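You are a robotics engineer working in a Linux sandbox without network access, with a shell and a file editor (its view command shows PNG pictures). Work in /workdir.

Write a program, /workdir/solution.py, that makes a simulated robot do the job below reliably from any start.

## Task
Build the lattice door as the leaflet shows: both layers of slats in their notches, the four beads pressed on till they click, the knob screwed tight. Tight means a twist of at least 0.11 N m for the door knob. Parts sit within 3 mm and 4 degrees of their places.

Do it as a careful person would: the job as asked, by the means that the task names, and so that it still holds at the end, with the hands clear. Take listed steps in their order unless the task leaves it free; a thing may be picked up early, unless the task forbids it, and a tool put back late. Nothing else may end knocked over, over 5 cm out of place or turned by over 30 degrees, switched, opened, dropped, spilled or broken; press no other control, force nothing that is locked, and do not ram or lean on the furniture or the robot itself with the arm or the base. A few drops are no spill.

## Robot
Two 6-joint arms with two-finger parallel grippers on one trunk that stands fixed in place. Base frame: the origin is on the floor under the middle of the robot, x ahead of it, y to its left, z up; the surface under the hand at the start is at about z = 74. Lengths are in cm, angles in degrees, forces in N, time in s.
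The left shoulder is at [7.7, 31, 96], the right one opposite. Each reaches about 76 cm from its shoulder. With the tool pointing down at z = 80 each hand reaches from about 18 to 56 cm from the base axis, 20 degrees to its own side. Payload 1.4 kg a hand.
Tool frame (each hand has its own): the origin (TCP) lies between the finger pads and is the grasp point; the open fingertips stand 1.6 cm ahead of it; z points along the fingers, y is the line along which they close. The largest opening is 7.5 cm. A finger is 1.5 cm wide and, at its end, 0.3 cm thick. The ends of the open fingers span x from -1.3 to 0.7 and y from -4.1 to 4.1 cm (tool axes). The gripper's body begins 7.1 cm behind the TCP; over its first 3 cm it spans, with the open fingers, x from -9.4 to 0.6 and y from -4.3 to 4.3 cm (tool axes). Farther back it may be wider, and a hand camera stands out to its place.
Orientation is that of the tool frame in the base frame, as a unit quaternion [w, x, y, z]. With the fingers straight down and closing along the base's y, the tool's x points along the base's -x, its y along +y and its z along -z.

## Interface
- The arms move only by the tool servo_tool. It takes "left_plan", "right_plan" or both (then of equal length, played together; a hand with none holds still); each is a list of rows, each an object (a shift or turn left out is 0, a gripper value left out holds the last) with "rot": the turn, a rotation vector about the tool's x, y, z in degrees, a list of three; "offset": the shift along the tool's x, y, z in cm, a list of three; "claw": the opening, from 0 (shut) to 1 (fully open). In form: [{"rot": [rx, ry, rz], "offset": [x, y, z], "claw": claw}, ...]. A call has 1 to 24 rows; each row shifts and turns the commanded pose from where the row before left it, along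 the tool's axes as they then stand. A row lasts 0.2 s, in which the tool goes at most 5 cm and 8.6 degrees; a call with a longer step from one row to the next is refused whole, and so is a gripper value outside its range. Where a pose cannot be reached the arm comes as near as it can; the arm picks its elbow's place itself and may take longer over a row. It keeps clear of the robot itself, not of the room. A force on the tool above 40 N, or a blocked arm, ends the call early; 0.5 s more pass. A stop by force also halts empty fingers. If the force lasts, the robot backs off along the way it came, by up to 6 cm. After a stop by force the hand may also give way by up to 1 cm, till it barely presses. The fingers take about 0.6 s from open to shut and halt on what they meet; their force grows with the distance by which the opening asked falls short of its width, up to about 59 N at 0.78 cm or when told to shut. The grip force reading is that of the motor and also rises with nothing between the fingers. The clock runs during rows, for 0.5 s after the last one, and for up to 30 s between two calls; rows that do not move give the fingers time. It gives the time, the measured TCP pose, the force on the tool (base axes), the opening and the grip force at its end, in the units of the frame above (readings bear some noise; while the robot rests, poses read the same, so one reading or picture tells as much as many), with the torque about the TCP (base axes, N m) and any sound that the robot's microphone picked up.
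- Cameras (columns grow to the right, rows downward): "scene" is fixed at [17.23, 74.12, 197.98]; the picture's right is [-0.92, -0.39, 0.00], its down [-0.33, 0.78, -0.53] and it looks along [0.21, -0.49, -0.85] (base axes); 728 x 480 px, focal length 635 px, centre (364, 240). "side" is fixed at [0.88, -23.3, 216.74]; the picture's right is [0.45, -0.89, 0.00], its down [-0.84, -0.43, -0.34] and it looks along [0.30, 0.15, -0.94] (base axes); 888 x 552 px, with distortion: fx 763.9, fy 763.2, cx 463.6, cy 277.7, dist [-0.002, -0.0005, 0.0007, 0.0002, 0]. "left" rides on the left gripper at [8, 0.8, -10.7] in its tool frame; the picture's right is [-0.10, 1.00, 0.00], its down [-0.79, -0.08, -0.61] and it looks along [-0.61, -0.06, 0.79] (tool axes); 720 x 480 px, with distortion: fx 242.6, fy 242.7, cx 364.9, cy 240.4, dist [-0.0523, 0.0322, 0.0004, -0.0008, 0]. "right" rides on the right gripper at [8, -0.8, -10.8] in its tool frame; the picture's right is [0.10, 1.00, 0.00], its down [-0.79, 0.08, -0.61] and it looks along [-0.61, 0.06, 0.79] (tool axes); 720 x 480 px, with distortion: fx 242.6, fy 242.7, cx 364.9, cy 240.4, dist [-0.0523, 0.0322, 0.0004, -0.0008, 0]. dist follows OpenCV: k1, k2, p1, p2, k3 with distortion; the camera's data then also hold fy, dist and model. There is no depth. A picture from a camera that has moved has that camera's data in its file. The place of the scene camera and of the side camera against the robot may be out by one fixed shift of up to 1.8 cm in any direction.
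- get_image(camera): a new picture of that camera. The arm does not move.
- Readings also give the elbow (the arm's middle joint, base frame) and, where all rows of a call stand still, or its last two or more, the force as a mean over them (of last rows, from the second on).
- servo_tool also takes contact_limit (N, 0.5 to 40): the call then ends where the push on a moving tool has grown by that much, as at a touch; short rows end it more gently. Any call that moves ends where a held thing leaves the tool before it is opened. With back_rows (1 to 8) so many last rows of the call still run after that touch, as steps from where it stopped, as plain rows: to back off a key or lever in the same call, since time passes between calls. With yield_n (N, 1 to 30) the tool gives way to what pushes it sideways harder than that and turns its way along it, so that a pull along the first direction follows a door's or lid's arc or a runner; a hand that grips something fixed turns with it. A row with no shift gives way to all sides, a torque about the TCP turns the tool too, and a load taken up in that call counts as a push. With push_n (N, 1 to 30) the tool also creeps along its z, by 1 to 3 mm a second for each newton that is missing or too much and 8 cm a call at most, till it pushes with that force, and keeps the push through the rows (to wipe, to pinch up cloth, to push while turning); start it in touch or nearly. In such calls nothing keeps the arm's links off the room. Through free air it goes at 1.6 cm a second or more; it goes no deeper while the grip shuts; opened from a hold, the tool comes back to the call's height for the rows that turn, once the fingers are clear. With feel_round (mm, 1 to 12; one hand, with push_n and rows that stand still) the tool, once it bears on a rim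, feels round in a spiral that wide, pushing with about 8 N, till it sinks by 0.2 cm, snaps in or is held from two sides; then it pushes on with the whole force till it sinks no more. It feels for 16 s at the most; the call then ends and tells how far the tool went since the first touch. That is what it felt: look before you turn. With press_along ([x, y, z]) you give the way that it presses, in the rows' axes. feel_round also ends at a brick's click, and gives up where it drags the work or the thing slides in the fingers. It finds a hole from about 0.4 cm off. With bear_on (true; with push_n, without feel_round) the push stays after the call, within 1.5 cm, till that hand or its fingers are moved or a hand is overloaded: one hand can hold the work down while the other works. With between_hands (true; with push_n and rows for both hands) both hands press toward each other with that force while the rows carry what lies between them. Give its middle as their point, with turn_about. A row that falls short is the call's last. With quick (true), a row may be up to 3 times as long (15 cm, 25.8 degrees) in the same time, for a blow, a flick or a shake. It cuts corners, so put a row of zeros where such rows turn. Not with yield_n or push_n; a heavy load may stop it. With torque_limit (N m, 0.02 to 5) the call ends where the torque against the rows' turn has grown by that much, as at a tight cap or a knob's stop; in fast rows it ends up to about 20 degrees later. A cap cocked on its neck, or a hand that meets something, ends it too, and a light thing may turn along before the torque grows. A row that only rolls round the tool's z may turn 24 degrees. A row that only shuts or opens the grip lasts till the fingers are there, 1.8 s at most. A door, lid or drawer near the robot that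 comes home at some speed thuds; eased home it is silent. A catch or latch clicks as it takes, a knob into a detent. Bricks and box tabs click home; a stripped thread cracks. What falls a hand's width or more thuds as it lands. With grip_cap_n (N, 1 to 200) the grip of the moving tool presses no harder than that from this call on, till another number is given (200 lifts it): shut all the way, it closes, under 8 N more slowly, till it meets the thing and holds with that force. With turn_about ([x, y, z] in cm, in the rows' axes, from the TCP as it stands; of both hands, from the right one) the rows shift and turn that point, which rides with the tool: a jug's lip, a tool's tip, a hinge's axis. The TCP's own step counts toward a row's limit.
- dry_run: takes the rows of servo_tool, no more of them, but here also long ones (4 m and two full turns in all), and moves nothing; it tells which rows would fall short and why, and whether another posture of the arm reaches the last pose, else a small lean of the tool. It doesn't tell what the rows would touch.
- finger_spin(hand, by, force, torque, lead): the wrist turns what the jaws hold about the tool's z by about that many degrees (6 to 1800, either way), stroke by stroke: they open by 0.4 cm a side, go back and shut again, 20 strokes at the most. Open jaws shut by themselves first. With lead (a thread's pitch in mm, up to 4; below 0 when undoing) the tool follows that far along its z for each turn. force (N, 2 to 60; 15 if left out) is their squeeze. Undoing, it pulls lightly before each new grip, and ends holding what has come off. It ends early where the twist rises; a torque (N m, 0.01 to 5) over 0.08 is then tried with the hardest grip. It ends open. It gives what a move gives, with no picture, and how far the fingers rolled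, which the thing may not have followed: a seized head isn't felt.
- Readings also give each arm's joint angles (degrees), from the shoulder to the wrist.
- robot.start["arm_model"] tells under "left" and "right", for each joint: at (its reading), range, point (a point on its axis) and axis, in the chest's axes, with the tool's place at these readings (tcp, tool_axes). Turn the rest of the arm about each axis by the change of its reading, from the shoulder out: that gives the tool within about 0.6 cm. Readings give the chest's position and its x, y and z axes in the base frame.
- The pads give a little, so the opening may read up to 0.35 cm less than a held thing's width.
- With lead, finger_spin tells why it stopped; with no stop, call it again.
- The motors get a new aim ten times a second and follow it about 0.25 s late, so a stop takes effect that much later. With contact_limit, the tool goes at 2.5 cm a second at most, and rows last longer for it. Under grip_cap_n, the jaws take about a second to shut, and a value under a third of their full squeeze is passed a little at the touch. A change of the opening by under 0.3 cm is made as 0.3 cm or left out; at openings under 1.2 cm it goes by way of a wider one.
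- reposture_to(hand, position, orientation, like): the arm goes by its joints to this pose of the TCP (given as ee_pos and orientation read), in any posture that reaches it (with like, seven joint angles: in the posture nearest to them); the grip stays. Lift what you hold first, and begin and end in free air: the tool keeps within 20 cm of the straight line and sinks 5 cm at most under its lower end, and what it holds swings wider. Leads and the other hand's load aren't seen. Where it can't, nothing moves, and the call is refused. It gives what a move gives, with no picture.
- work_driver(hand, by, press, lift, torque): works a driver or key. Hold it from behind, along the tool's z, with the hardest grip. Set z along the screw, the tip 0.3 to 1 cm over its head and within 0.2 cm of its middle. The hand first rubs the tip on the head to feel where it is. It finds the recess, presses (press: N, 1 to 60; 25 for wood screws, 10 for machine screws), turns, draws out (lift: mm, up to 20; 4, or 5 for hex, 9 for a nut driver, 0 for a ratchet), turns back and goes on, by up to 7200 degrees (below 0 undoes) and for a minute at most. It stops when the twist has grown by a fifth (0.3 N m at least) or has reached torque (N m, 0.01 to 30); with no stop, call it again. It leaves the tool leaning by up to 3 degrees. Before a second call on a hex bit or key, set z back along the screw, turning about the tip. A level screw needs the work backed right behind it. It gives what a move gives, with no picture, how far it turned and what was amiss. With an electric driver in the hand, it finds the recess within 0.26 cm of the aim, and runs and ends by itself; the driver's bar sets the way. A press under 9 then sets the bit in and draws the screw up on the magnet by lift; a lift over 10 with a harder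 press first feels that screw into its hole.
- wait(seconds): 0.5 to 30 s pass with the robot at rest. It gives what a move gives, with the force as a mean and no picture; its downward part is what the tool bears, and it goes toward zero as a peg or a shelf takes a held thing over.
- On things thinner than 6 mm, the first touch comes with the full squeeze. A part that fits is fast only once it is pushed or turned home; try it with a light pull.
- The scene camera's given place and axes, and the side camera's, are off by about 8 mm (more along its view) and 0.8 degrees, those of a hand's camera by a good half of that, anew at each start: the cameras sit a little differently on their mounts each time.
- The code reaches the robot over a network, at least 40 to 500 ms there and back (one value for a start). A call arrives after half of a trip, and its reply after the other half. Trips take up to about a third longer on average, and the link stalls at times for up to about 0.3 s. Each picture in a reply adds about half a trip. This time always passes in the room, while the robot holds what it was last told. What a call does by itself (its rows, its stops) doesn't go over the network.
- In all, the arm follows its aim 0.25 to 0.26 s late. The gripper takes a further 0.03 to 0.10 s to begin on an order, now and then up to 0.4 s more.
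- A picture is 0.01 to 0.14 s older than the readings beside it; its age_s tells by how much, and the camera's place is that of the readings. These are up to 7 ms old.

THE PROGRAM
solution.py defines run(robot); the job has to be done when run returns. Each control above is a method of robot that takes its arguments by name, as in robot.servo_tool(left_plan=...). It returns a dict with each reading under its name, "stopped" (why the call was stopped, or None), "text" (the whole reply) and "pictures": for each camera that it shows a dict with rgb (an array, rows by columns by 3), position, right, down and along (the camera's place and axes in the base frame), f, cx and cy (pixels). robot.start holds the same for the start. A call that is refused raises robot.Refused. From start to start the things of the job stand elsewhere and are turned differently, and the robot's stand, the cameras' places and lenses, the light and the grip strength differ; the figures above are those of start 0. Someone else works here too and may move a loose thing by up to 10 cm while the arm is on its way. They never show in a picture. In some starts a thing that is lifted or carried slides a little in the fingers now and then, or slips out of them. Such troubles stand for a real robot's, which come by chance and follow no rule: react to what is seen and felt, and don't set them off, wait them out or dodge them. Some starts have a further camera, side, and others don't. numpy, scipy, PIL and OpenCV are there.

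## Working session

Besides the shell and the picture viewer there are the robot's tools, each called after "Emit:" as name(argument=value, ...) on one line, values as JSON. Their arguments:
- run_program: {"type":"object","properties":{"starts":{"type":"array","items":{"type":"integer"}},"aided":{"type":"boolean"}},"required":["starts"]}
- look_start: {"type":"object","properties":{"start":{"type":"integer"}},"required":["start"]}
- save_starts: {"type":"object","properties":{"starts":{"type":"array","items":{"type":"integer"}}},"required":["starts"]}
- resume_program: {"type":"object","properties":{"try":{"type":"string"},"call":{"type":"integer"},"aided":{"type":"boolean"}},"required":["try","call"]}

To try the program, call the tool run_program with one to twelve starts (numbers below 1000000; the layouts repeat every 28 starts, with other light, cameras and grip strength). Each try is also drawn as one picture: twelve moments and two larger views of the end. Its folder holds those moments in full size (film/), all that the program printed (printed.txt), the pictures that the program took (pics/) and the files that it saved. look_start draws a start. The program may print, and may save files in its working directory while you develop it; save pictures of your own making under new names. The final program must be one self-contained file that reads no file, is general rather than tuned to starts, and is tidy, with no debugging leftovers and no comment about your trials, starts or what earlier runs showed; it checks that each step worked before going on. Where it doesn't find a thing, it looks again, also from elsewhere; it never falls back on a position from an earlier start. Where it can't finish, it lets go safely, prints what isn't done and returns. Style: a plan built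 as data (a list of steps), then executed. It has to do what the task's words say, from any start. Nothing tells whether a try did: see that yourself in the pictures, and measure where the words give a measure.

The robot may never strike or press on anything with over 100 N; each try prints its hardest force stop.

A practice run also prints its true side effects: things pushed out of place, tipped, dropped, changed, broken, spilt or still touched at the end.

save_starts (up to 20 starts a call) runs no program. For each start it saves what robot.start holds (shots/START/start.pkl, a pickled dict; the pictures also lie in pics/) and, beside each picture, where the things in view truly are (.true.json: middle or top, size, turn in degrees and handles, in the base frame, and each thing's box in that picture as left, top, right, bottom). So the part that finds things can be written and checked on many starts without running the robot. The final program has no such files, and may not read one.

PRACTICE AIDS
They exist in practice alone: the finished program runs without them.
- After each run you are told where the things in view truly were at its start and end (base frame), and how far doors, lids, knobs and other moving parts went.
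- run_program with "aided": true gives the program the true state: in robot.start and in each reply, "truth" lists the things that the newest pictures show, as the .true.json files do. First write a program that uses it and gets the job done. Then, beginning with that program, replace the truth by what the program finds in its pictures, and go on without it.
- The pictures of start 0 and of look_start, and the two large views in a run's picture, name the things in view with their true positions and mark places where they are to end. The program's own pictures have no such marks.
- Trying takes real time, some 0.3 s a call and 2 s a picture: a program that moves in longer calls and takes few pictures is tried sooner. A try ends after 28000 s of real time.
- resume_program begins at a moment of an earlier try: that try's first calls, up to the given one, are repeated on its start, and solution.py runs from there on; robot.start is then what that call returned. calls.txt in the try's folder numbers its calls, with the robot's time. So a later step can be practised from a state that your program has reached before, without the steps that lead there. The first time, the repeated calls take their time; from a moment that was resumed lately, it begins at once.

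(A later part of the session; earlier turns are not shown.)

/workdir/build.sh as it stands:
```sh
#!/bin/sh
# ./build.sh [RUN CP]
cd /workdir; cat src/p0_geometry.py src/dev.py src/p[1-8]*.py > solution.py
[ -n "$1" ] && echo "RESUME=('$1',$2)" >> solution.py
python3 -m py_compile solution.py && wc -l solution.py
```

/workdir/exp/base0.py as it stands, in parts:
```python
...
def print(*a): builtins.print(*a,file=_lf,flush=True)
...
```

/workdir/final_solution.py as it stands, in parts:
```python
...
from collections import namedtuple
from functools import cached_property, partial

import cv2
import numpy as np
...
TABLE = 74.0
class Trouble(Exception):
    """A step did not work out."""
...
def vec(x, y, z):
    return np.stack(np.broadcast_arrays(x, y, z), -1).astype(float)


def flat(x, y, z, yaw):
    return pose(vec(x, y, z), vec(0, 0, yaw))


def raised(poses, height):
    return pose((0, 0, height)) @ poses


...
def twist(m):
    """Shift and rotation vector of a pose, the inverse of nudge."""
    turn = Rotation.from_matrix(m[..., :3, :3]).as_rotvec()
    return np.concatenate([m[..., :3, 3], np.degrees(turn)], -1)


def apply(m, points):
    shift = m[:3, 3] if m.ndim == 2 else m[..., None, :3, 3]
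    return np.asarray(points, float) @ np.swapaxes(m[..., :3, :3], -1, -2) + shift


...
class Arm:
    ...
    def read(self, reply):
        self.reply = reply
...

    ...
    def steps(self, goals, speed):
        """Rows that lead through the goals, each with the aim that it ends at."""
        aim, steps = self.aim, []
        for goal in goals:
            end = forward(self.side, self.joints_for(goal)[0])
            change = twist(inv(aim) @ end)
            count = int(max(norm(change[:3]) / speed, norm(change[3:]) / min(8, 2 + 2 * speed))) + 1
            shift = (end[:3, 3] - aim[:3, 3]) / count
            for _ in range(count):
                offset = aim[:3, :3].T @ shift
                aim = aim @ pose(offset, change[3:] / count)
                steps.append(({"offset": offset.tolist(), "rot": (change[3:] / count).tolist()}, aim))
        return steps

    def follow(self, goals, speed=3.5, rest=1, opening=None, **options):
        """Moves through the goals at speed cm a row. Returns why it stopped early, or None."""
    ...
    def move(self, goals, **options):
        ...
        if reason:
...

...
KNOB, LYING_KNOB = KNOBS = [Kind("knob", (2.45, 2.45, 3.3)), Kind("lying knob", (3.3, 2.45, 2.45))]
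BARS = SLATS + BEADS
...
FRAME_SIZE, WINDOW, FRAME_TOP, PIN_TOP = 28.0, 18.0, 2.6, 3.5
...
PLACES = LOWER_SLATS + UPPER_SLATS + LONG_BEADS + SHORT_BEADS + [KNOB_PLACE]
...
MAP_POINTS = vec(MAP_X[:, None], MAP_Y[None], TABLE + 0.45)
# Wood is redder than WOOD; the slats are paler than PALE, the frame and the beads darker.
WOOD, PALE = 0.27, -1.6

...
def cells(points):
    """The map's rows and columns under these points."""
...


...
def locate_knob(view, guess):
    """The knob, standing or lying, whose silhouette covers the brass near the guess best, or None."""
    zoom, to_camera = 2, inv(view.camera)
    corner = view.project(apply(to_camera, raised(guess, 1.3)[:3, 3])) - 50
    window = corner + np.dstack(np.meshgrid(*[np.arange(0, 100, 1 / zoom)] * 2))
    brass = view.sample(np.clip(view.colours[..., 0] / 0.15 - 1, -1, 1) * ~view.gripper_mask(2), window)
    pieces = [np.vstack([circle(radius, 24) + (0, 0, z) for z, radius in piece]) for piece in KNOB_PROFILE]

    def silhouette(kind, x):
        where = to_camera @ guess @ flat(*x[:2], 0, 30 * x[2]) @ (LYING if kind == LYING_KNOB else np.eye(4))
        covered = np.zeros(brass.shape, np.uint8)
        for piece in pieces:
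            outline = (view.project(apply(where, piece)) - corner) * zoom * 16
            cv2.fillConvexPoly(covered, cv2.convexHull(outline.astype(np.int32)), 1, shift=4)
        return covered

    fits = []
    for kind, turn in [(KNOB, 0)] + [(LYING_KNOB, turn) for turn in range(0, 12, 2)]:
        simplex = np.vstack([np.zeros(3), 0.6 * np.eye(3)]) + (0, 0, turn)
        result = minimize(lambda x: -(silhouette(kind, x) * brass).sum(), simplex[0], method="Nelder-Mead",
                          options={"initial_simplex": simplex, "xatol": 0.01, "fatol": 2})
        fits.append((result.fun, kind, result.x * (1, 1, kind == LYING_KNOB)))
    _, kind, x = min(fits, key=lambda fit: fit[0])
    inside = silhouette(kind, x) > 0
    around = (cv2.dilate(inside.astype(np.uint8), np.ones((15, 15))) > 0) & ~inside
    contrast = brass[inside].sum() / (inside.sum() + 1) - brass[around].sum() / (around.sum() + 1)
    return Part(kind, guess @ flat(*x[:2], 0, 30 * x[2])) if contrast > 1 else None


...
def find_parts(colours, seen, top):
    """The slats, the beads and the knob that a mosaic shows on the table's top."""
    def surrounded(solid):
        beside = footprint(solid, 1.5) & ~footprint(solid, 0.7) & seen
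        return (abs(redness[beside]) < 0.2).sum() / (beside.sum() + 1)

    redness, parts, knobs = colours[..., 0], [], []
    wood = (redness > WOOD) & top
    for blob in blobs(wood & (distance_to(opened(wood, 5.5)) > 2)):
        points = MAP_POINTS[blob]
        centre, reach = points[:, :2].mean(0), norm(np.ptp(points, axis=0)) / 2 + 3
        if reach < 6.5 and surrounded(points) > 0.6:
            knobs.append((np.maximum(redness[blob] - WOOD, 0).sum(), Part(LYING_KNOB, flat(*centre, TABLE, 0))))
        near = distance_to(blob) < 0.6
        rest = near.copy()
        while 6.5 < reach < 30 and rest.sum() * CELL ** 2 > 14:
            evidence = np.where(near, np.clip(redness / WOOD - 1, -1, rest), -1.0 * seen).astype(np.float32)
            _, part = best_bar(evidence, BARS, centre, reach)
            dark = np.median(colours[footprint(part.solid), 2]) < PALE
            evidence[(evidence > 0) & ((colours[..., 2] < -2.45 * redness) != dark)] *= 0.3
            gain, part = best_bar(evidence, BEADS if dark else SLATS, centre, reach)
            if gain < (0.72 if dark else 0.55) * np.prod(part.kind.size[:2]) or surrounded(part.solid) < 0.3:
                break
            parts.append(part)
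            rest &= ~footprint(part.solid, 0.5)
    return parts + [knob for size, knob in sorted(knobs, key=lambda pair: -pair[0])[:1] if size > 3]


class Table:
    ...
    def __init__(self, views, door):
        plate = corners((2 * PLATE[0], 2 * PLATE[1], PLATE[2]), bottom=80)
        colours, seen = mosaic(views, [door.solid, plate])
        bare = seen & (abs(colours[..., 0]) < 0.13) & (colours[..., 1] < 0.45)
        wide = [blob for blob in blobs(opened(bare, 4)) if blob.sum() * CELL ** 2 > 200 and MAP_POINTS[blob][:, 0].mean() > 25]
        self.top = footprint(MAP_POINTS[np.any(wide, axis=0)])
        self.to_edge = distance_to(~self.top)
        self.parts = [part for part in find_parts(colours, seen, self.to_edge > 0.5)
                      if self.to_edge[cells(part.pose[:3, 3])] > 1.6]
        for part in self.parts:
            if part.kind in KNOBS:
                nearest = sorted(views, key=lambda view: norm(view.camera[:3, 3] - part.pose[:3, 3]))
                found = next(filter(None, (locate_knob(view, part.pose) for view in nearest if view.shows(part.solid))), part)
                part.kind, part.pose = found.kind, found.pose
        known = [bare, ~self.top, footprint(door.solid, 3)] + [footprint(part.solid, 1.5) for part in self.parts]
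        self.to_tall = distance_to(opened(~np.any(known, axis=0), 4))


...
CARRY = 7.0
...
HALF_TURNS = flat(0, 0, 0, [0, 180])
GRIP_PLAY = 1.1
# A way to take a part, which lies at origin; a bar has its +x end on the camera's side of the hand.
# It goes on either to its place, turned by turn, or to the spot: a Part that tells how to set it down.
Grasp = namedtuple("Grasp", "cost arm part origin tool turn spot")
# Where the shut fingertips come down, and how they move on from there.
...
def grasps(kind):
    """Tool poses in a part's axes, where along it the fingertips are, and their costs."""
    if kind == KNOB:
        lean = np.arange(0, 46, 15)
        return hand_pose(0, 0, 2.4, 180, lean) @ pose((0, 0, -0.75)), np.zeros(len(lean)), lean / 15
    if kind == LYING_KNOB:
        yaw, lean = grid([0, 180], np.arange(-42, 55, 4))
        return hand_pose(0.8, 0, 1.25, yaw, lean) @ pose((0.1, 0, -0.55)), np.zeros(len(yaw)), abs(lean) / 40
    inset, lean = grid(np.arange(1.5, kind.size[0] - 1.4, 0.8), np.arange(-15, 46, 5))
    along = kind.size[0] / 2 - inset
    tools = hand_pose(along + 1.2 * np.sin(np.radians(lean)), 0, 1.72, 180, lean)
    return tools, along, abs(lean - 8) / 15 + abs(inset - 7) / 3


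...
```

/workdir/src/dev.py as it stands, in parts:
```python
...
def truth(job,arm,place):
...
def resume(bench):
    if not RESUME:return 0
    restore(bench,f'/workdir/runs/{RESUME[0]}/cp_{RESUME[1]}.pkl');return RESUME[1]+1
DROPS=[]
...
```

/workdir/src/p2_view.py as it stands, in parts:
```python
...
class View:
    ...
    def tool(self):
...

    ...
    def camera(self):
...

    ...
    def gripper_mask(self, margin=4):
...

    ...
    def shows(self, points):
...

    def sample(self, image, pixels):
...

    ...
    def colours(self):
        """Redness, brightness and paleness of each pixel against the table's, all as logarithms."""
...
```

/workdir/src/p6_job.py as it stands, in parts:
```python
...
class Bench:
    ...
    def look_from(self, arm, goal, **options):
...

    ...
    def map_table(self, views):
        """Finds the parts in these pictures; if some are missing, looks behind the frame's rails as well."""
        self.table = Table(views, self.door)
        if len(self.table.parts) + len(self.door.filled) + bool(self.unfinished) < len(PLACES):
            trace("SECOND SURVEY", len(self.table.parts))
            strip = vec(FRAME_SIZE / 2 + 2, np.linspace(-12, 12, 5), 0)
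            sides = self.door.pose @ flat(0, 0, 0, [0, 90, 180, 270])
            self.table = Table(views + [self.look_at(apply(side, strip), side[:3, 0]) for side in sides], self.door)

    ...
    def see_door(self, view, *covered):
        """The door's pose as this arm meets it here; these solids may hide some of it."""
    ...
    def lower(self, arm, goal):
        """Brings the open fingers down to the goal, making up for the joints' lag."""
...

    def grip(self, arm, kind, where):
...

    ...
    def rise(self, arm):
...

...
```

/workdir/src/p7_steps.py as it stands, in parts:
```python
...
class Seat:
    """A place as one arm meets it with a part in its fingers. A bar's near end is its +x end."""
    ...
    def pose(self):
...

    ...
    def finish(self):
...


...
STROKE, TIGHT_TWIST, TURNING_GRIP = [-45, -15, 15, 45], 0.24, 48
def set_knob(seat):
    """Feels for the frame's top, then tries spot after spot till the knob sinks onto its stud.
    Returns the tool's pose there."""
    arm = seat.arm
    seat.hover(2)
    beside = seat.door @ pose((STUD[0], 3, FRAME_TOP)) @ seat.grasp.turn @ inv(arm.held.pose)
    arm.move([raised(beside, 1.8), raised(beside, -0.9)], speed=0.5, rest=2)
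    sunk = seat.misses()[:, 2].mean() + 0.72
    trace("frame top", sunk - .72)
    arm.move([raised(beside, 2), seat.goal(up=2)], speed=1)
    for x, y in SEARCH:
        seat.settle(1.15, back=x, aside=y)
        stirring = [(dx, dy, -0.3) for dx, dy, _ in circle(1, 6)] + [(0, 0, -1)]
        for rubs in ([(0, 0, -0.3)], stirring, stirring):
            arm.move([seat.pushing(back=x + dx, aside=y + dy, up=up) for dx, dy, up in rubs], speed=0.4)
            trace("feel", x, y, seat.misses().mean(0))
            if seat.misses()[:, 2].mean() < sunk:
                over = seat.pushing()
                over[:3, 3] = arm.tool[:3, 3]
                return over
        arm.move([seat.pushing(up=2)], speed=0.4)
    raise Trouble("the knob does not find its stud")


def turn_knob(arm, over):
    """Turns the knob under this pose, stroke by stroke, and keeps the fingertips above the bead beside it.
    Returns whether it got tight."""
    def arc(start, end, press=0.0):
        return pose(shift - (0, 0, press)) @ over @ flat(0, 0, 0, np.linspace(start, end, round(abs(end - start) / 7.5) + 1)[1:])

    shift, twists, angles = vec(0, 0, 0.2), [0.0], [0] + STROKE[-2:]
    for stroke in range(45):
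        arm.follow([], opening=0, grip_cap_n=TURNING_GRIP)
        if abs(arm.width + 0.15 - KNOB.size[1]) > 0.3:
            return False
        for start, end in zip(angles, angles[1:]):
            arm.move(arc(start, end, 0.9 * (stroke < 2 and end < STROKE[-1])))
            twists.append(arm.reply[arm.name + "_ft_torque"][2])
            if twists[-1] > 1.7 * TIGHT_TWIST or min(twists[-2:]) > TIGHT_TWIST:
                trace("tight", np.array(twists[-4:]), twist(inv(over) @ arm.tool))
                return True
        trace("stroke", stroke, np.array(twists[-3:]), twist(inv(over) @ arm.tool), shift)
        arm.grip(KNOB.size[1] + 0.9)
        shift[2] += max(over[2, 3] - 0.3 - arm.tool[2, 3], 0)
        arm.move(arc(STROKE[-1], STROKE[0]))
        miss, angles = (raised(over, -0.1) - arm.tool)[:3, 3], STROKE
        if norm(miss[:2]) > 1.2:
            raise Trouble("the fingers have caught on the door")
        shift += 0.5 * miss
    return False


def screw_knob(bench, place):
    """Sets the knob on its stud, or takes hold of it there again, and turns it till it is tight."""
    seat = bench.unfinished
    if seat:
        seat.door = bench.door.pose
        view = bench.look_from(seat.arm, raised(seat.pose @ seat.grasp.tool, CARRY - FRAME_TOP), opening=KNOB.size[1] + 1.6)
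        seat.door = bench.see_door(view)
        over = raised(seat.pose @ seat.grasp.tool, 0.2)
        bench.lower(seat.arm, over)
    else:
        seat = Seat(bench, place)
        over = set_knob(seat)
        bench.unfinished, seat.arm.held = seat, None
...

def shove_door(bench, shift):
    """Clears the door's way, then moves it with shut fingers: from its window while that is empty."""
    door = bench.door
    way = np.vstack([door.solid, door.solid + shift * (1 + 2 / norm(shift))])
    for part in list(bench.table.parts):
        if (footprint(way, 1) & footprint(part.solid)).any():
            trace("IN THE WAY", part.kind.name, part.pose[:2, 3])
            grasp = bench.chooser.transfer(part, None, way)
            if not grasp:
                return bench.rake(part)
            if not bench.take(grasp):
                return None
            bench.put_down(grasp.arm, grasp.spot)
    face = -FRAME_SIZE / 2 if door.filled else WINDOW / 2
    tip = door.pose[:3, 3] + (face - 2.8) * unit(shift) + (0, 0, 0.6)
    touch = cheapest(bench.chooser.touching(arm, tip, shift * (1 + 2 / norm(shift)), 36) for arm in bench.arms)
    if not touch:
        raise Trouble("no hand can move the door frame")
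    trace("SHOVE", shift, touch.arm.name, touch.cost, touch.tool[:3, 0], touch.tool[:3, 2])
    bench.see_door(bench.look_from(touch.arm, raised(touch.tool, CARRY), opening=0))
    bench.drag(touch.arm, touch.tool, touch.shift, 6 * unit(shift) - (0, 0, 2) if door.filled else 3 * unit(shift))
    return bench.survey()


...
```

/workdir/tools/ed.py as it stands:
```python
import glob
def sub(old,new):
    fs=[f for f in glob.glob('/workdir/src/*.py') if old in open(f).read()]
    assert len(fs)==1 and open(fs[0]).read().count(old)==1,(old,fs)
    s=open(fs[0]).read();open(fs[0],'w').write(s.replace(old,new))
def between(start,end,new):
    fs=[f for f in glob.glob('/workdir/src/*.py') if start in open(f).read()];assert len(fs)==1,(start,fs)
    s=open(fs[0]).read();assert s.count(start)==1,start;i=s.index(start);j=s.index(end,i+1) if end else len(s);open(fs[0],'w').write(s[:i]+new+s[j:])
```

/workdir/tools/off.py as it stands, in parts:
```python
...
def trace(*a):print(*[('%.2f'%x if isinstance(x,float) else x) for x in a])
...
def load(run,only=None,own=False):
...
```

View /workdir/v/a.png

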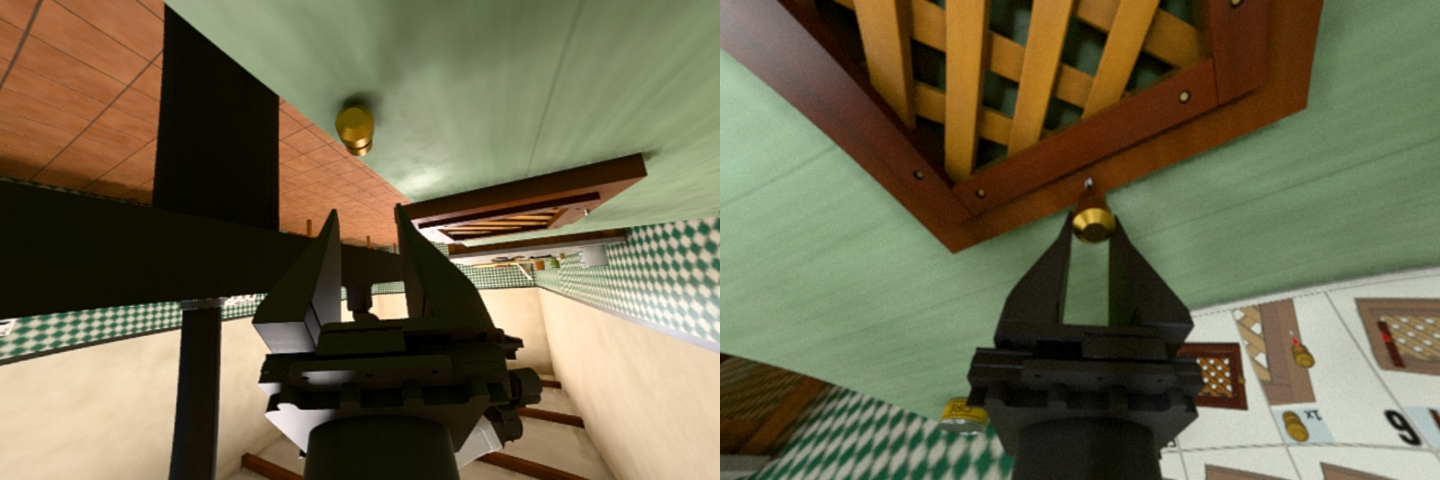

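```bash
cd /workdir; python3 - <<'EOF'
import re,glob,numpy as np
np.set_printoptions(precision=2,suppress=True,linewidth=200)
for run in ['036_start103','035_start114','036_start120','035_start113']:
    for hand,s in(('left',1),('right',-1)):
        R=[]
        for l in open(f'runs/{run}/log.txt'):
            m=re.match(hand+r' t (\d+) at \[([^\]]*)\] lag \[([^\]]*)\] \[([^\]]*)\]',l)
            if m:
                p=np.array(m[2].split(),float)
                if np.linalg.norm(p-[28,45*s,95])<2:R.append([float(m[1]),*np.array(m[3].split(),float),*np.array(m[4].split(),float)])
        R=np.array(R);print(run,hand,len(R))
        for c in np.array_split(R,4):print('   ',c.mean(0))
EOF
grep -h "left the tool" runs/0[23]*/log.txt | grep -E "^(left|right)" | sed 's/lag.*\] w/w/; s/  */ /g' | cut -c1-75 | tail -40
```

```text
036_start103 left 61
    [448.     0.09  -0.02  -0.11   0.06   0.04  -0.04]
    [1139.33    0.1    -0.12   -0.08    0.16    0.04    0.  ]
    [1389.6     0.04   -0.01   -0.12    0.17    0.04   -0.1 ]
    [1618.53    0.15   -0.02   -0.08    0.14   -0.07   -0.05]
036_start103 right 41
    [194.09   0.13  -0.    -0.17   0.1    0.02   0.08]
    [897.1    0.2   -0.01  -0.37  -0.08   0.14   0.3 ]
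    [1276.2     0.39    0.1    -0.25    0.03    0.12    0.25]
    [1588.3     0.35    0.09   -0.31   -0.03    0.15    0.29]
035_start114 left 33
    [165.89   0.15  -0.    -0.15   0.05   0.25  -0.02]
    [554.12   0.03  -0.08  -0.04   0.04  -0.06   0.19]
    [1028.88    0.12   -0.09    0.03    0.02    0.05    0.03]
    [1385.88   -0.07   -0.08    0.12    0.04    0.22    0.09]
035_start114 right 33
    [146.56   0.04  -0.09  -0.05   0.02   0.     0.01]
    [331.25   0.21   0.01   0.     0.01   0.03  -0.07]
    [608.25   0.39   0.01  -0.15   0.     0.13  -0.11]
    [1253.5     0.34   -0.06   -0.13   -0.06    0.22   -0.13]
036_start120 left 13
    [63.75  0.04 -0.01 -0.22 -0.11  0.08  0.05]
    [349.     0.17  -0.01  -0.04   0.29   0.35   0.15]
    [571.33   0.19  -0.04  -0.06   0.19   0.22  -0.  ]
    [984.33   0.29  -0.23  -0.13   0.25   0.35   0.11]
036_start120 right 15
    [63.5   0.07 -0.01 -0.03  0.01  0.23 -0.02]
    [340.75   0.25  -0.04  -0.07   0.14  -0.05   0.16]
    [681.5    0.29  -0.07  -0.13   0.17   0.06  -0.04]
    [1145.67    0.32   -0.11    0.1     0.12   -0.16   -0.08]
035_start113 left 11
    [57.    0.03  0.07 -0.11 -0.14  0.14 -0.01]
    [259.67   0.     0.04  -0.06   0.04   0.08   0.05]
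    [611.67  -0.03   0.08  -0.1    0.03  -0.11   0.01]
    [1055.5    -0.04    0.2    -0.03   -0.1    -0.34   -0.07]
035_start113 right 13
    [73.    0.01 -0.03 -0.02 -0.12  0.1  -0.12]
    [314.    -0.01  -0.    -0.11  -0.02  -0.08   0.03]
    [662.    -0.2   -0.07  -0.16  -0.02  -0.04  -0.08]
    [1148.     -0.24   -0.13   -0.12   -0.16   -0.17   -0.27]
right t 658 at [ 43.01 -19.06 82.83] w 0.00 stopped in row 7 (right hand): 
left t 2070 at [46.92 38.1 82.66] w 0.00 stopped in row 6 (left hand): the 
left t 542 at [68.24 25.79 82.17] w 0.00 stopped in row 6 (left hand): the 
left t 864 at [39.83 41.14 83.19] w 0.00 stopped in row 5 (left hand): the 
right t 490 at [ 48.79 -10.6 82.76] w 0.00 stopped in row 8 (right hand): t
left t 1089 at [44.22 42.91 82.86] w 0.00 stops so far: 1 | stopped in row 
left t 1356 at [39.58 35.65 82.96] w 0.00 stops so far: 1 | stopped in row 
left t 1464 at [39.37 33.07 82.84] w 0.00 stops so far: 1 | stopped in row 
right t 91 at [35.3 -8.3 82.64] w 0.00 stopped in row 5 (right hand): the h
left t 694 at [49.38 18.66 82.28] w 0.00 stopped in row 6 (left hand): the 
right t 1379 at [ 50.26 -10.82 80.01] w 0.00 stopped in row 9 (right hand):
left t 1182 at [39.68 13.16 79.54] w 0.00 stopped in row 6 (left hand): the
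left t 628 at [39.19 56.22 82.89] w 0.00 stopped in row 3 (left hand): the 
left t 1225 at [39.24 14.89 80.11] w 0.07 stopped in row 12 (left hand): th
left t 1846 at [47.47 8.7 79.88] w 0.04 stopped in row 9 (left hand): the h
left t 322 at [37.08 34.91 82.4 ] w 0.00 stopped in row 6 (left hand): the 
left t 254 at [42.5 38.97 83.06] w 0.00 stopped in row 5 (left hand): the h
left t 147 at [49.36 23.42 82.36] w 0.00 stopped in row 6 (left hand): the 
```

```bash
cd /workdir; cat > /tmp/t.py <<'EOF'
exec(open('/workdir/tools/off.py').read())
ims=[]
for run,n in (('036_start152',162),('036_start103',179),('036_start103',178),('032_start45',120)):
    arms,V=load('/workdir/runs/'+run,only=[n],own=True);v=V[0];c=v.colours
    a=np.clip(c[...,0]/0.15-1,-1,1);b=np.clip((c[...,2]+1.9)/0.4,-1,1)
    cut=lambda i:i[40:280,240:480]
    g=lambda x:cut(np.dstack([(127+127*x).astype(np.uint8)]*3))
    ims.append(np.vstack([cut(v.rgb[...,::-1]),g(np.clip(c[...,2]/2+1,-1,1)),g(np.minimum(a,b))]))
cv2.imwrite('/workdir/v/a.png',np.hstack(ims))
EOF
python3 /tmp/t.py
```

```text
(no output)
```

View /workdir/v/a.png

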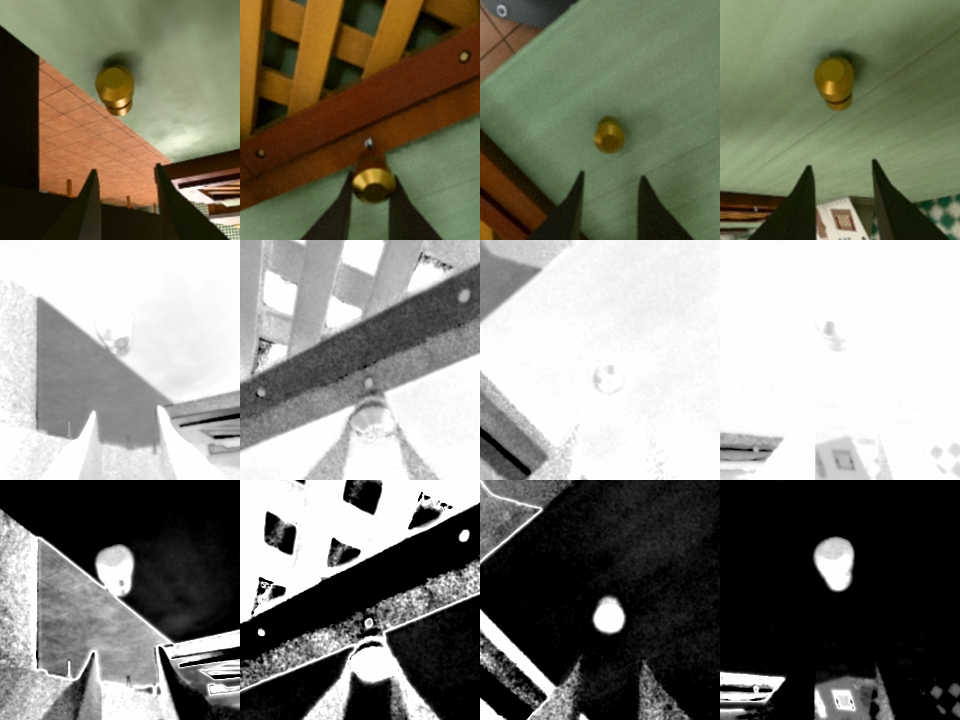

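```bash
cd /workdir; cat > solution.py <<'EOF'
import numpy as np
from scipy.spatial.transform import Rotation
def run(robot):
    def go(row,n):
        for _ in range(n):
            r=robot.servo_tool(right_plan=[row]*24)
        w,x,y,z=r['right_orientation']
        print(row,n*24,r['right_ee_pos'],np.round(Rotation.from_quat([x,y,z,w]).as_euler('zyx',degrees=True),2))
    go({'offset':[0,0,0]},1)
    go({'offset':[0,0.004,0]},20)
    go({'offset':[0,-0.014,0]},10)
    go({'offset':[0,0.04,0]},4)
    go({'rot':[0,0,0.04]},8)
    go({'rot':[0,0,-0.004]},20)
    go({'rot':[0,0,-0.14]},3)
    for k in range(3):
        for _ in range(10):
            r=robot.servo_tool(right_plan=[{'rot':[0,0,7.5]}]*6+[{'rot':[0,0,-7.5]}]*12+[{'rot':[0,0,7.5]}]*6)
        go({'offset':[0,0,0]},1)
    for k in range(3):
        for _ in range(10):
            r=robot.servo_tool(right_plan=[{'rot':[0,0,7.5],'offset':[1,0,0]}]*6+[{'rot':[0,0,-7.5],'offset':[-float(np.cos(np.radians(7.5))),float(np.sin(np.radians(7.5))),0]}]*6)
        go({'offset':[0,0,0]},1)
EOF
```

```text
(no output)
```

Emit:
run_program(starts=[0], aided=true)

```text
start 0: the program ran to its end; ended at 635 s after 132 calls; force stops 0; side effects: none; picture: runs/037_start0/film.png
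truly, at the start (base frame, cm): door frame middle [55.7, -5.9, 75.8], turned -94.0 degrees; long slat middle [52.1, 13.9, 74.4], turned 4.0 degrees; medium slat middle [46.2, 19.6, 74.4], turned -3.0 degrees; medium slat middle [54.2, 26.1, 74.4], turned 1.0 degrees; short slat middle [38.6, 36.2, 74.4], turned 56.0 degrees; short slat middle [77.7, 22.3, 74.4], turned -75.0 degrees; long slat middle [55.8, -25.9, 74.4], turned -2.0 degrees; medium slat middle [56.7, -33.0, 74.4], turned 6.0 degrees; medium slat middle [33.5, -17.5, 74.4], turned 82.0 degrees; short slat middle [42.7, -38.3, 74.4], turned -175.0 degrees; short slat middle [62.6, -38.4, 74.4], turned 5.0 degrees; long bead middle [60.1, 48.3, 74.5], turned -10.0 degrees; short bead middle [53.7, 31.4, 74.5], turned 87.0 degrees; long bead middle [53.0, -43.0, 74.5], turned 0.0 degrees; short bead middle [44.6, -52.4, 74.5], turned -54.0 degrees; door knob middle [36.7, 0.7, 75.2], turned -68.0 degrees
truly, at the end (base frame, cm): door frame middle [55.7, -5.9, 75.8], turned -94.0 degrees; long slat middle [52.1, 13.9, 74.4], turned 4.0 degrees; medium slat middle [46.2, 19.6, 74.4], turned -3.0 degrees; medium slat middle [54.2, 26.1, 74.4], turned 1.0 degrees; short slat middle [38.6, 36.2, 74.4], turned 56.0 degrees; short slat middle [77.7, 22.3, 74.4], turned -75.0 degrees; long slat middle [55.8, -25.9, 74.4], turned -2.0 degrees; medium slat middle [56.7, -33.0, 74.4], turned 6.0 degrees; medium slat middle [33.5, -17.5, 74.4], turned 82.0 degrees; short slat middle [42.7, -38.3, 74.4], turned -175.0 degrees; short slat middle [62.6, -38.4, 74.4], turned 5.0 degrees; long bead middle [60.1, 48.3, 74.5], turned -10.0 degrees; short bead middle [53.7, 31.4, 74.5], turned 87.0 degrees; long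 bead middle [53.0, -43.0, 74.5], turned 0.0 degrees; short bead middle [44.6, -52.4, 74.5], turned -54.0 degrees; door knob middle [36.7, 0.7, 75.2], turned -68.0 degrees
{'offset': [0, 0, 0]} 24 [35.39, -17.59, 96.22] [-179.89    0.   -179.77]
{'offset': [0, 0.004, 0]} 480 [35.38, -17.59, 96.22] [-179.89    0.   -179.77]
{'offset': [0, -0.014, 0]} 240 [35.47, -19.9, 96.13] [-1.7977e+02 -1.1000e-01 -1.7977e+02]
{'offset': [0, 0.04, 0]} 96 [35.41, -16.25, 96.31] [ 1.8000e+02  1.1000e-01 -1.7966e+02]
{'rot': [0, 0, 0.04]} 192 [35.36, -16.1, 96.21] [-172.55   -0.21 -179.76]
{'rot': [0, 0, -0.004]} 480 [35.45, -16.11, 96.29] [-1.7255e+02 -9.0000e-02 -1.7965e+02]
{'rot': [0, 0, -0.14]} 72 [35.37, -16.24, 96.29] [ 1.7805e+02 -1.0000e-02 -1.7966e+02]
{'offset': [0, 0, 0]} 24 [35.44, -16.03, 96.2] [ 177.37   -0.35 -179.66]
{'offset': [0, 0, 0]} 24 [35.38, -15.97, 96.07] [ 177.25   -0.23 -179.78]
{'offset': [0, 0, 0]} 24 [35.36, -16.02, 96.19] [ 1.7737e+02 -1.2000e-01 -1.7966e+02]
{'offset': [0, 0, 0]} 24 [35.25, -16.12, 96.28] [ 1.7771e+02  1.1000e-01 -1.7965e+02]
{'offset': [0, 0, 0]} 24 [35.27, -16.11, 96.09] [ 178.05    0.34 -179.54]
{'offset': [0, 0, 0]} 24 [35.13, -16.12, 96.35] [ 177.82    0.22 -179.54]
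```

```bash
cd /workdir; cat > /tmp/e.py <<'EOF'
exec(open('/workdir/tools/ed.py').read())
sub('''        """Rows that lead through the goals, each with the aim that it ends at."""''','''        """Rows that lead through the goals, in hundredths as the robot takes them, each with the aim that it ends at."""''')
between("            shift = (end[:3, 3] - aim[:3, 3]) / count\n","        return steps\n",'''            turn = (change[3:] / count).round(2)
            for left in range(count, 0, -1):
                offset = ((inv(aim) @ end)[:3, 3] / left).round(2)
                aim = aim @ pose(offset, turn)
                steps.append(({"offset": offset.tolist(), "rot": turn.tolist()}, aim))
''')
sub('''    brass = view.sample(np.clip(view.colours[..., 0] / 0.15 - 1, -1, 1) * ~view.gripper_mask(2), window)
''','''    brassy = np.minimum(view.colours[..., 0] / 0.15 - 1, (view.colours[..., 2] - BRASS) / 0.4)
    brass = view.sample(np.clip(brassy, -1, 1) * ~view.gripper_mask(2), window)
''')
sub('''# Wood is redder than WOOD; the slats are paler than PALE, the frame and the beads darker.
WOOD, PALE = 0.27, -1.6''','''# Wood is redder than WOOD; the slats are paler than PALE, the frame and the beads darker, the knob paler than BRASS.
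WOOD, PALE, BRASS = 0.27, -1.6, -1.3''')
sub('''    """The slats, the beads and the knob that a mosaic shows on the table's top."""''','''    """The slats and beads that a mosaic shows on the table's top, and what may be the knob, the likeliest first."""''')
sub('''    return parts + [knob for size, knob in sorted(knobs, key=lambda pair: -pair[0])[:1] if size > 3]''','''    return parts + [knob for size, knob in sorted(knobs, key=lambda pair: -pair[0])[:3] if size > 3]''')
between("        self.parts = [part for part in find_parts(colours","        known = [bare,",'''        found = [part for part in find_parts(colours, seen, self.to_edge > 0.5) if self.to_edge[cells(part.pose[:3, 3])] > 1.6]
        knobs = (locate_knob(view, part.pose) for part in found if part.kind in KNOBS
                 for view in sorted(views, key=lambda view: norm(view.camera[:3, 3] - part.pose[:3, 3])) if view.shows(part.solid))
        self.parts = [part for part in found if part.kind in BARS] + list(islice(filter(None, knobs), 1))
''')
sub("from functools import cached_property, partial\n","from functools import cached_property, partial\nfrom itertools import islice\n")
sub(" + len(self.door.filled) + bool(self.unfinished) < len(PLACES)"," + len(self.door.filled) < len(PLACES)")
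sub('''GRIP_PLAY = 1.1
''','''GRIP_PLAY = 1.1
# The middle of the finger pads, in tool axes.
PADS = pose((-0.25, 0, 0))
''')
sub("@ pose((0, 0, -0.75)), np.zeros(len(lean))","@ pose((0, 0, -0.75)) @ inv(PADS), np.zeros(len(lean))")
sub('''    Returns the tool's pose there."""''','''    Returns the pose that the pads should have there."""''')
sub('''                over[:3, 3] = arm.tool[:3, 3]
''','''                over[:3, 3] = apply(arm.tool, (arm.held.pose[0, 3], 0, 0))
''')
between("def turn_knob(arm, over):","def shove_door(",'''def turn_knob(arm, over):
    """Turns the knob stroke by stroke with the pads at this pose, which keeps the fingertips above the bead beside it.
    Returns whether the knob got tight."""
    def arc(start, end, press=0.0):
        angles = np.linspace(start, end, round(abs(end - start) / 7.5) + 1)[1:]
        return pose(shift - (0, 0, press)) @ over @ flat(0, 0, 0, angles) @ inv(PADS)

    shift = vec(*(arm.goal @ PADS - over)[:2, 3], 0.2)
    twists, stops = [0.0], [0] + STROKE[-2:]
    for stroke in range(45):
        arm.follow([], opening=0, grip_cap_n=TURNING_GRIP)
        if abs(arm.width + 0.15 - KNOB.size[1]) > 0.3:
            return False
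        for start, end in zip(stops, stops[1:]):
            arm.move(arc(start, end, 0.9 * (stroke < 2 and end < STROKE[-1])))
            twists.append(arm.reply[arm.name + "_ft_torque"][2])
            if twists[-1] > 1.7 * TIGHT_TWIST or min(twists[-2:]) > TIGHT_TWIST:
                trace("tight", np.array(twists[-4:]), twist(inv(over) @ arm.tool @ PADS))
                return True
        trace("stroke", stroke, np.array(twists[-3:]), twist(inv(over) @ arm.tool @ PADS), shift)
        arm.grip(KNOB.size[1] + 0.9)
        shift[2] += max(over[2, 3] - 0.3 - arm.tool[2, 3], 0)
        arm.move(arc(STROKE[-1], STROKE[0]))
        for _ in range(4):
            miss, stops = (raised(over, -0.1) - arm.tool @ PADS)[:3, 3], STROKE
            if norm(miss[:2]) > 1.5:
                return False
            shift += 0.5 * miss
            if norm(miss) < 0.35:
                break
            trace("recentre", miss)
            arm.move(arc(0, STROKE[0])[-1:])
    return False


def screw_knob(bench, place):
    """Sets the knob on its stud, or takes hold of it there again, and turns it till it is tight."""
    seat = bench.unfinished
    if seat and not any(part.kind in KNOBS for part in bench.table.parts):
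        seat.door = bench.door.pose
        view = bench.look_from(seat.arm, raised(seat.pose @ seat.grasp.tool, CARRY - FRAME_TOP), opening=KNOB.size[1] + 1.6)
        seat.door = bench.see_door(view)
        over = raised(seat.pose @ seat.grasp.tool @ PADS, 0.5)
        bench.lower(seat.arm, over @ inv(PADS))
    else:
        seat = Seat(bench, place)
        over = set_knob(seat)
        bench.unfinished, seat.arm.held = seat, None
    truth(bench, seat.arm, place)
    tight = turn_knob(seat.arm, over)
    seat.arm.follow([], opening=KNOB.size[1] + 2, grip_cap_n=200)
    bench.rise(seat.arm)
    if not tight:
        raise Trouble("the knob does not get tight")
    seat.finish()


''')
EOF
python3 /tmp/e.py; ./build.sh; cat > tools/z8.py <<'EOF'
exec(open('/workdir/tools/off.py').read())
# regression of close knob fits: the logged result against the present code
for run in sorted(glob.glob('/workdir/runs/03[256]_start*')):
    L=open(run+'/log.txt').read().split('\n');k=0
    for i,l in enumerate(L):
        if l.startswith('knob fit') and L[i-1].startswith('view') and k<3:
            h=[x for x in L[:i] if x.startswith('=====')]
            if not h or 'knob [-12.8' not in h[-1] or any(x.startswith('SECOND') for x in L[i-14:i]):continue
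            xy=np.array(re.findall(r'\[([^\]]*)\]',h[-1])[1].split(),float);k+=1
            arms,V=load(run,only=[int(L[i-1].split()[1])],own=True);out=[]
            for b in (-9,-1.3):
                BRASS=b;t=[];trace=lambda *a:t.append(a);p=locate_knob(V[0],flat(*xy,TABLE,0));out.append((p,t[0][4]))
            (p,c),(q,d)=out
            print(run[-12:],'%.2f %.2f'%(c,d),q and q.kind.name,*([p.kind==q.kind,twist(inv(p.pose)@q.pose)[[0,1,5]]] if p and q else [q and q.pose[:2,3]]))
EOF
python3 tools/z8.py
```

```text
1969 solution.py
/032_start43 1.68 1.68 lying knob True [ 0.  0. -0.]
/032_start43 1.57 1.56 lying knob True [-0.  0.  0.]
/032_start43 1.64 1.64 knob True [0. 0. 0.]
/032_start44 1.62 1.56 lying knob True [ 0. -0. -0.]
/032_start44 1.62 1.62 lying knob True [-0.  0. -0.]
/032_start44 1.56 1.55 knob True [0. 0. 0.]
/032_start45 1.64 1.64 lying knob True [-0.  0. -0.]
/032_start45 1.57 1.57 lying knob True [ 0. -0.  0.]
/032_start45 1.64 1.63 knob True [0. 0. 0.]
/032_start46 1.60 1.60 lying knob True [ 0.  0. -0.]
/032_start46 1.62 1.62 lying knob True [ 0. -0.  0.]
/032_start46 1.60 1.60 knob True [0. 0. 0.]
/032_start47 1.64 1.64 lying knob True [0. 0. 0.]
/032_start47 1.66 1.65 lying knob True [ 0.  0. -0.]
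/032_start47 1.61 1.61 knob True [0. 0. 0.]
/032_start48 1.60 1.59 lying knob True [ 0.    0.01 -0.35]
/032_start48 1.48 1.47 lying knob True [ 0.  0. -0.]
/032_start48 1.67 1.67 lying knob True [ 0. -0. -0.]
/032_start51 1.67 1.65 lying knob True [ 0.  0. -0.]
/032_start51 1.53 1.52 lying knob True [ 0.   -0.   -0.05]
/032_start51 1.65 1.63 knob True [0. 0. 0.]
/032_start53 1.65 1.64 lying knob True [ 0. -0.  0.]
/032_start53 1.60 1.60 lying knob True [0. 0. 0.]
/032_start53 1.62 1.60 knob True [0. 0. 0.]
/032_start56 1.62 1.61 lying knob True [ 0.    0.   -0.29]
/032_start56 1.53 1.52 lying knob True [ 0.  0. -0.]
/032_start56 1.46 1.46 knob True [0. 0. 0.]
/032_start62 1.55 1.53 lying knob True [-0.  0.  0.]
/032_start62 1.60 1.59 lying knob True [ 0.  0. -0.]
/032_start62 1.61 1.61 knob True [0. 0. 0.]
035_start111 1.66 1.61 lying knob True [0.   0.   0.12]
035_start111 1.64 1.61 lying knob True [0. 0. 0.]
035_start111 1.66 1.64 knob True [0. 0. 0.]
035_start112 1.74 1.74 lying knob True [-0.  0.  0.]
035_start112 1.67 1.67 lying knob True [ 0.  0. -0.]
035_start112 1.62 1.61 knob True [0. 0. 0.]
035_start113 1.67 1.67 lying knob True [ 0.  0. -0.]
035_start113 1.61 1.61 lying knob True [0. 0. 0.]
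035_start113 1.64 1.63 knob True [0. 0. 0.]
035_start114 1.70 1.68 lying knob True [ 0.  0. -0.]
035_start114 1.65 1.64 lying knob True [-0.01  0.   -0.19]
035_start114 1.61 1.58 knob True [0. 0. 0.]
035_start115 1.68 1.68 lying knob True [ 0. -0.  0.]
035_start115 1.59 1.59 lying knob True [-0.  0.  0.]
035_start115 1.68 1.66 knob True [0. 0. 0.]
035_start116 1.54 1.53 lying knob True [ 0. -0. -0.]
035_start116 1.63 1.61 knob True [0. 0. 0.]
035_start117 1.64 1.64 lying knob True [ 0.    0.01 -0.05]
035_start117 1.61 1.59 lying knob True [0. 0. 0.]
035_start117 1.68 1.66 knob True [0. 0. 0.]
035_start118 1.61 1.57 lying knob True [-0.01 -0.   -0.24]
035_start118 1.61 1.60 lying knob True [ 0. -0.  0.]
035_start118 1.61 1.61 knob True [0. 0. 0.]
035_start119 1.56 1.56 lying knob True [ 0. -0. -0.]
035_start119 1.63 1.63 knob True [0. 0. 0.]
035_start127 1.69 1.66 lying knob True [ 0.  0. -0.]
035_start127 1.56 1.55 lying knob True [0. 0. 0.]
035_start127 1.64 1.64 knob True [0. 0. 0.]
035_start129 1.60 1.60 lying knob True [-0.  0.  0.]
035_start129 1.67 1.67 lying knob True [-0.  0. -0.]
035_start129 1.60 1.59 knob True [0. 0. 0.]
036_start100 1.54 1.54 lying knob True [ 0. -0.  0.]
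036_start100 1.61 1.61 lying knob True [0. 0. 0.]
036_start100 1.54 1.54 knob True [0. 0. 0.]
036_start102 1.61 1.61 lying knob True [0. 0. 0.]
036_start102 1.64 1.64 lying knob True [-0.  0.  0.]
036_start102 1.59 1.59 knob True [0. 0. 0.]
036_start103 1.67 1.67 lying knob True [ 0. -0.  0.]
036_start103 1.63 1.63 lying knob True [ 0. -0. -0.]
036_start103 1.59 1.57 lying knob True [ 0. -0.  0.]
036_start104 1.48 1.46 lying knob True [0. 0. 0.]
036_start104 1.43 1.42 lying knob True [0. 0. 0.]
036_start104 1.66 1.66 lying knob True [-0.  0. -0.]
036_start105 1.64 1.64 lying knob True [0. 0. 0.]
036_start105 1.60 1.60 lying knob True [-0.  0. -0.]
036_start105 1.59 1.58 knob True [0. 0. 0.]
036_start120 1.51 1.51 lying knob True [-0.  0. -0.]
036_start120 1.59 1.59 knob True [0. 0. 0.]
036_start121 1.54 1.53 lying knob True [ 0. -0.  0.]
036_start121 1.51 1.51 knob True [0. 0. 0.]
036_start122 1.62 1.61 lying knob True [ 0.  0. -0.]
036_start122 1.57 1.54 knob True [-0.  0.  0.]
036_start123 1.54 1.54 lying knob True [-0.  0. -0.]
036_start123 1.64 1.64 knob True [0. 0. 0.]
036_start125 1.49 1.47 lying knob True [0. 0. 0.]
036_start125 1.62 1.62 lying knob True [ 0.  0. -0.]
036_start125 1.59 1.59 knob True [0. 0. 0.]
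036_start126 1.69 1.69 lying knob True [0. 0. 0.]
036_start126 1.60 1.60 lying knob True [0. 0. 0.]
036_start126 1.64 1.63 knob True [0. 0. 0.]
036_start152 0.62 1.41 lying knob [28.88  7.76]
036_start152 0.47 1.41 lying knob [28.85  7.75]
036_start152 0.44 1.39 lying knob [28.87  7.74]
```

```bash
cd /workdir; ls; ls runs | tail -5; wc -l src/*.py solution.py; cat build.sh
```

```text
__pycache__
build.sh
exp
final_solution.py
pics
runs
shots
solution.py
src
src_old1
src_old2
src_old3
src_old4
src_old5
start0
tools
v
036_start123
036_start125
036_start126
036_start152
037_start0
    62 src/dev.py
   133 src/p0_geometry.py
   127 src/p1_arm.py
   154 src/p2_view.py
   234 src/p3_door.py
   235 src/p4_table.py
   332 src/p5_reach.py
   315 src/p6_job.py
   338 src/p7_steps.py
    39 src/p8_plan.py
  1969 solution.py
  3938 total
#!/bin/sh
# ./build.sh [RUN CP]
cd /workdir; cat src/p0_geometry.py src/dev.py src/p[1-8]*.py > solution.py
[ -n "$1" ] && echo "RESUME=('$1',$2)" >> solution.py
python3 -m py_compile solution.py && wc -l solution.py
```

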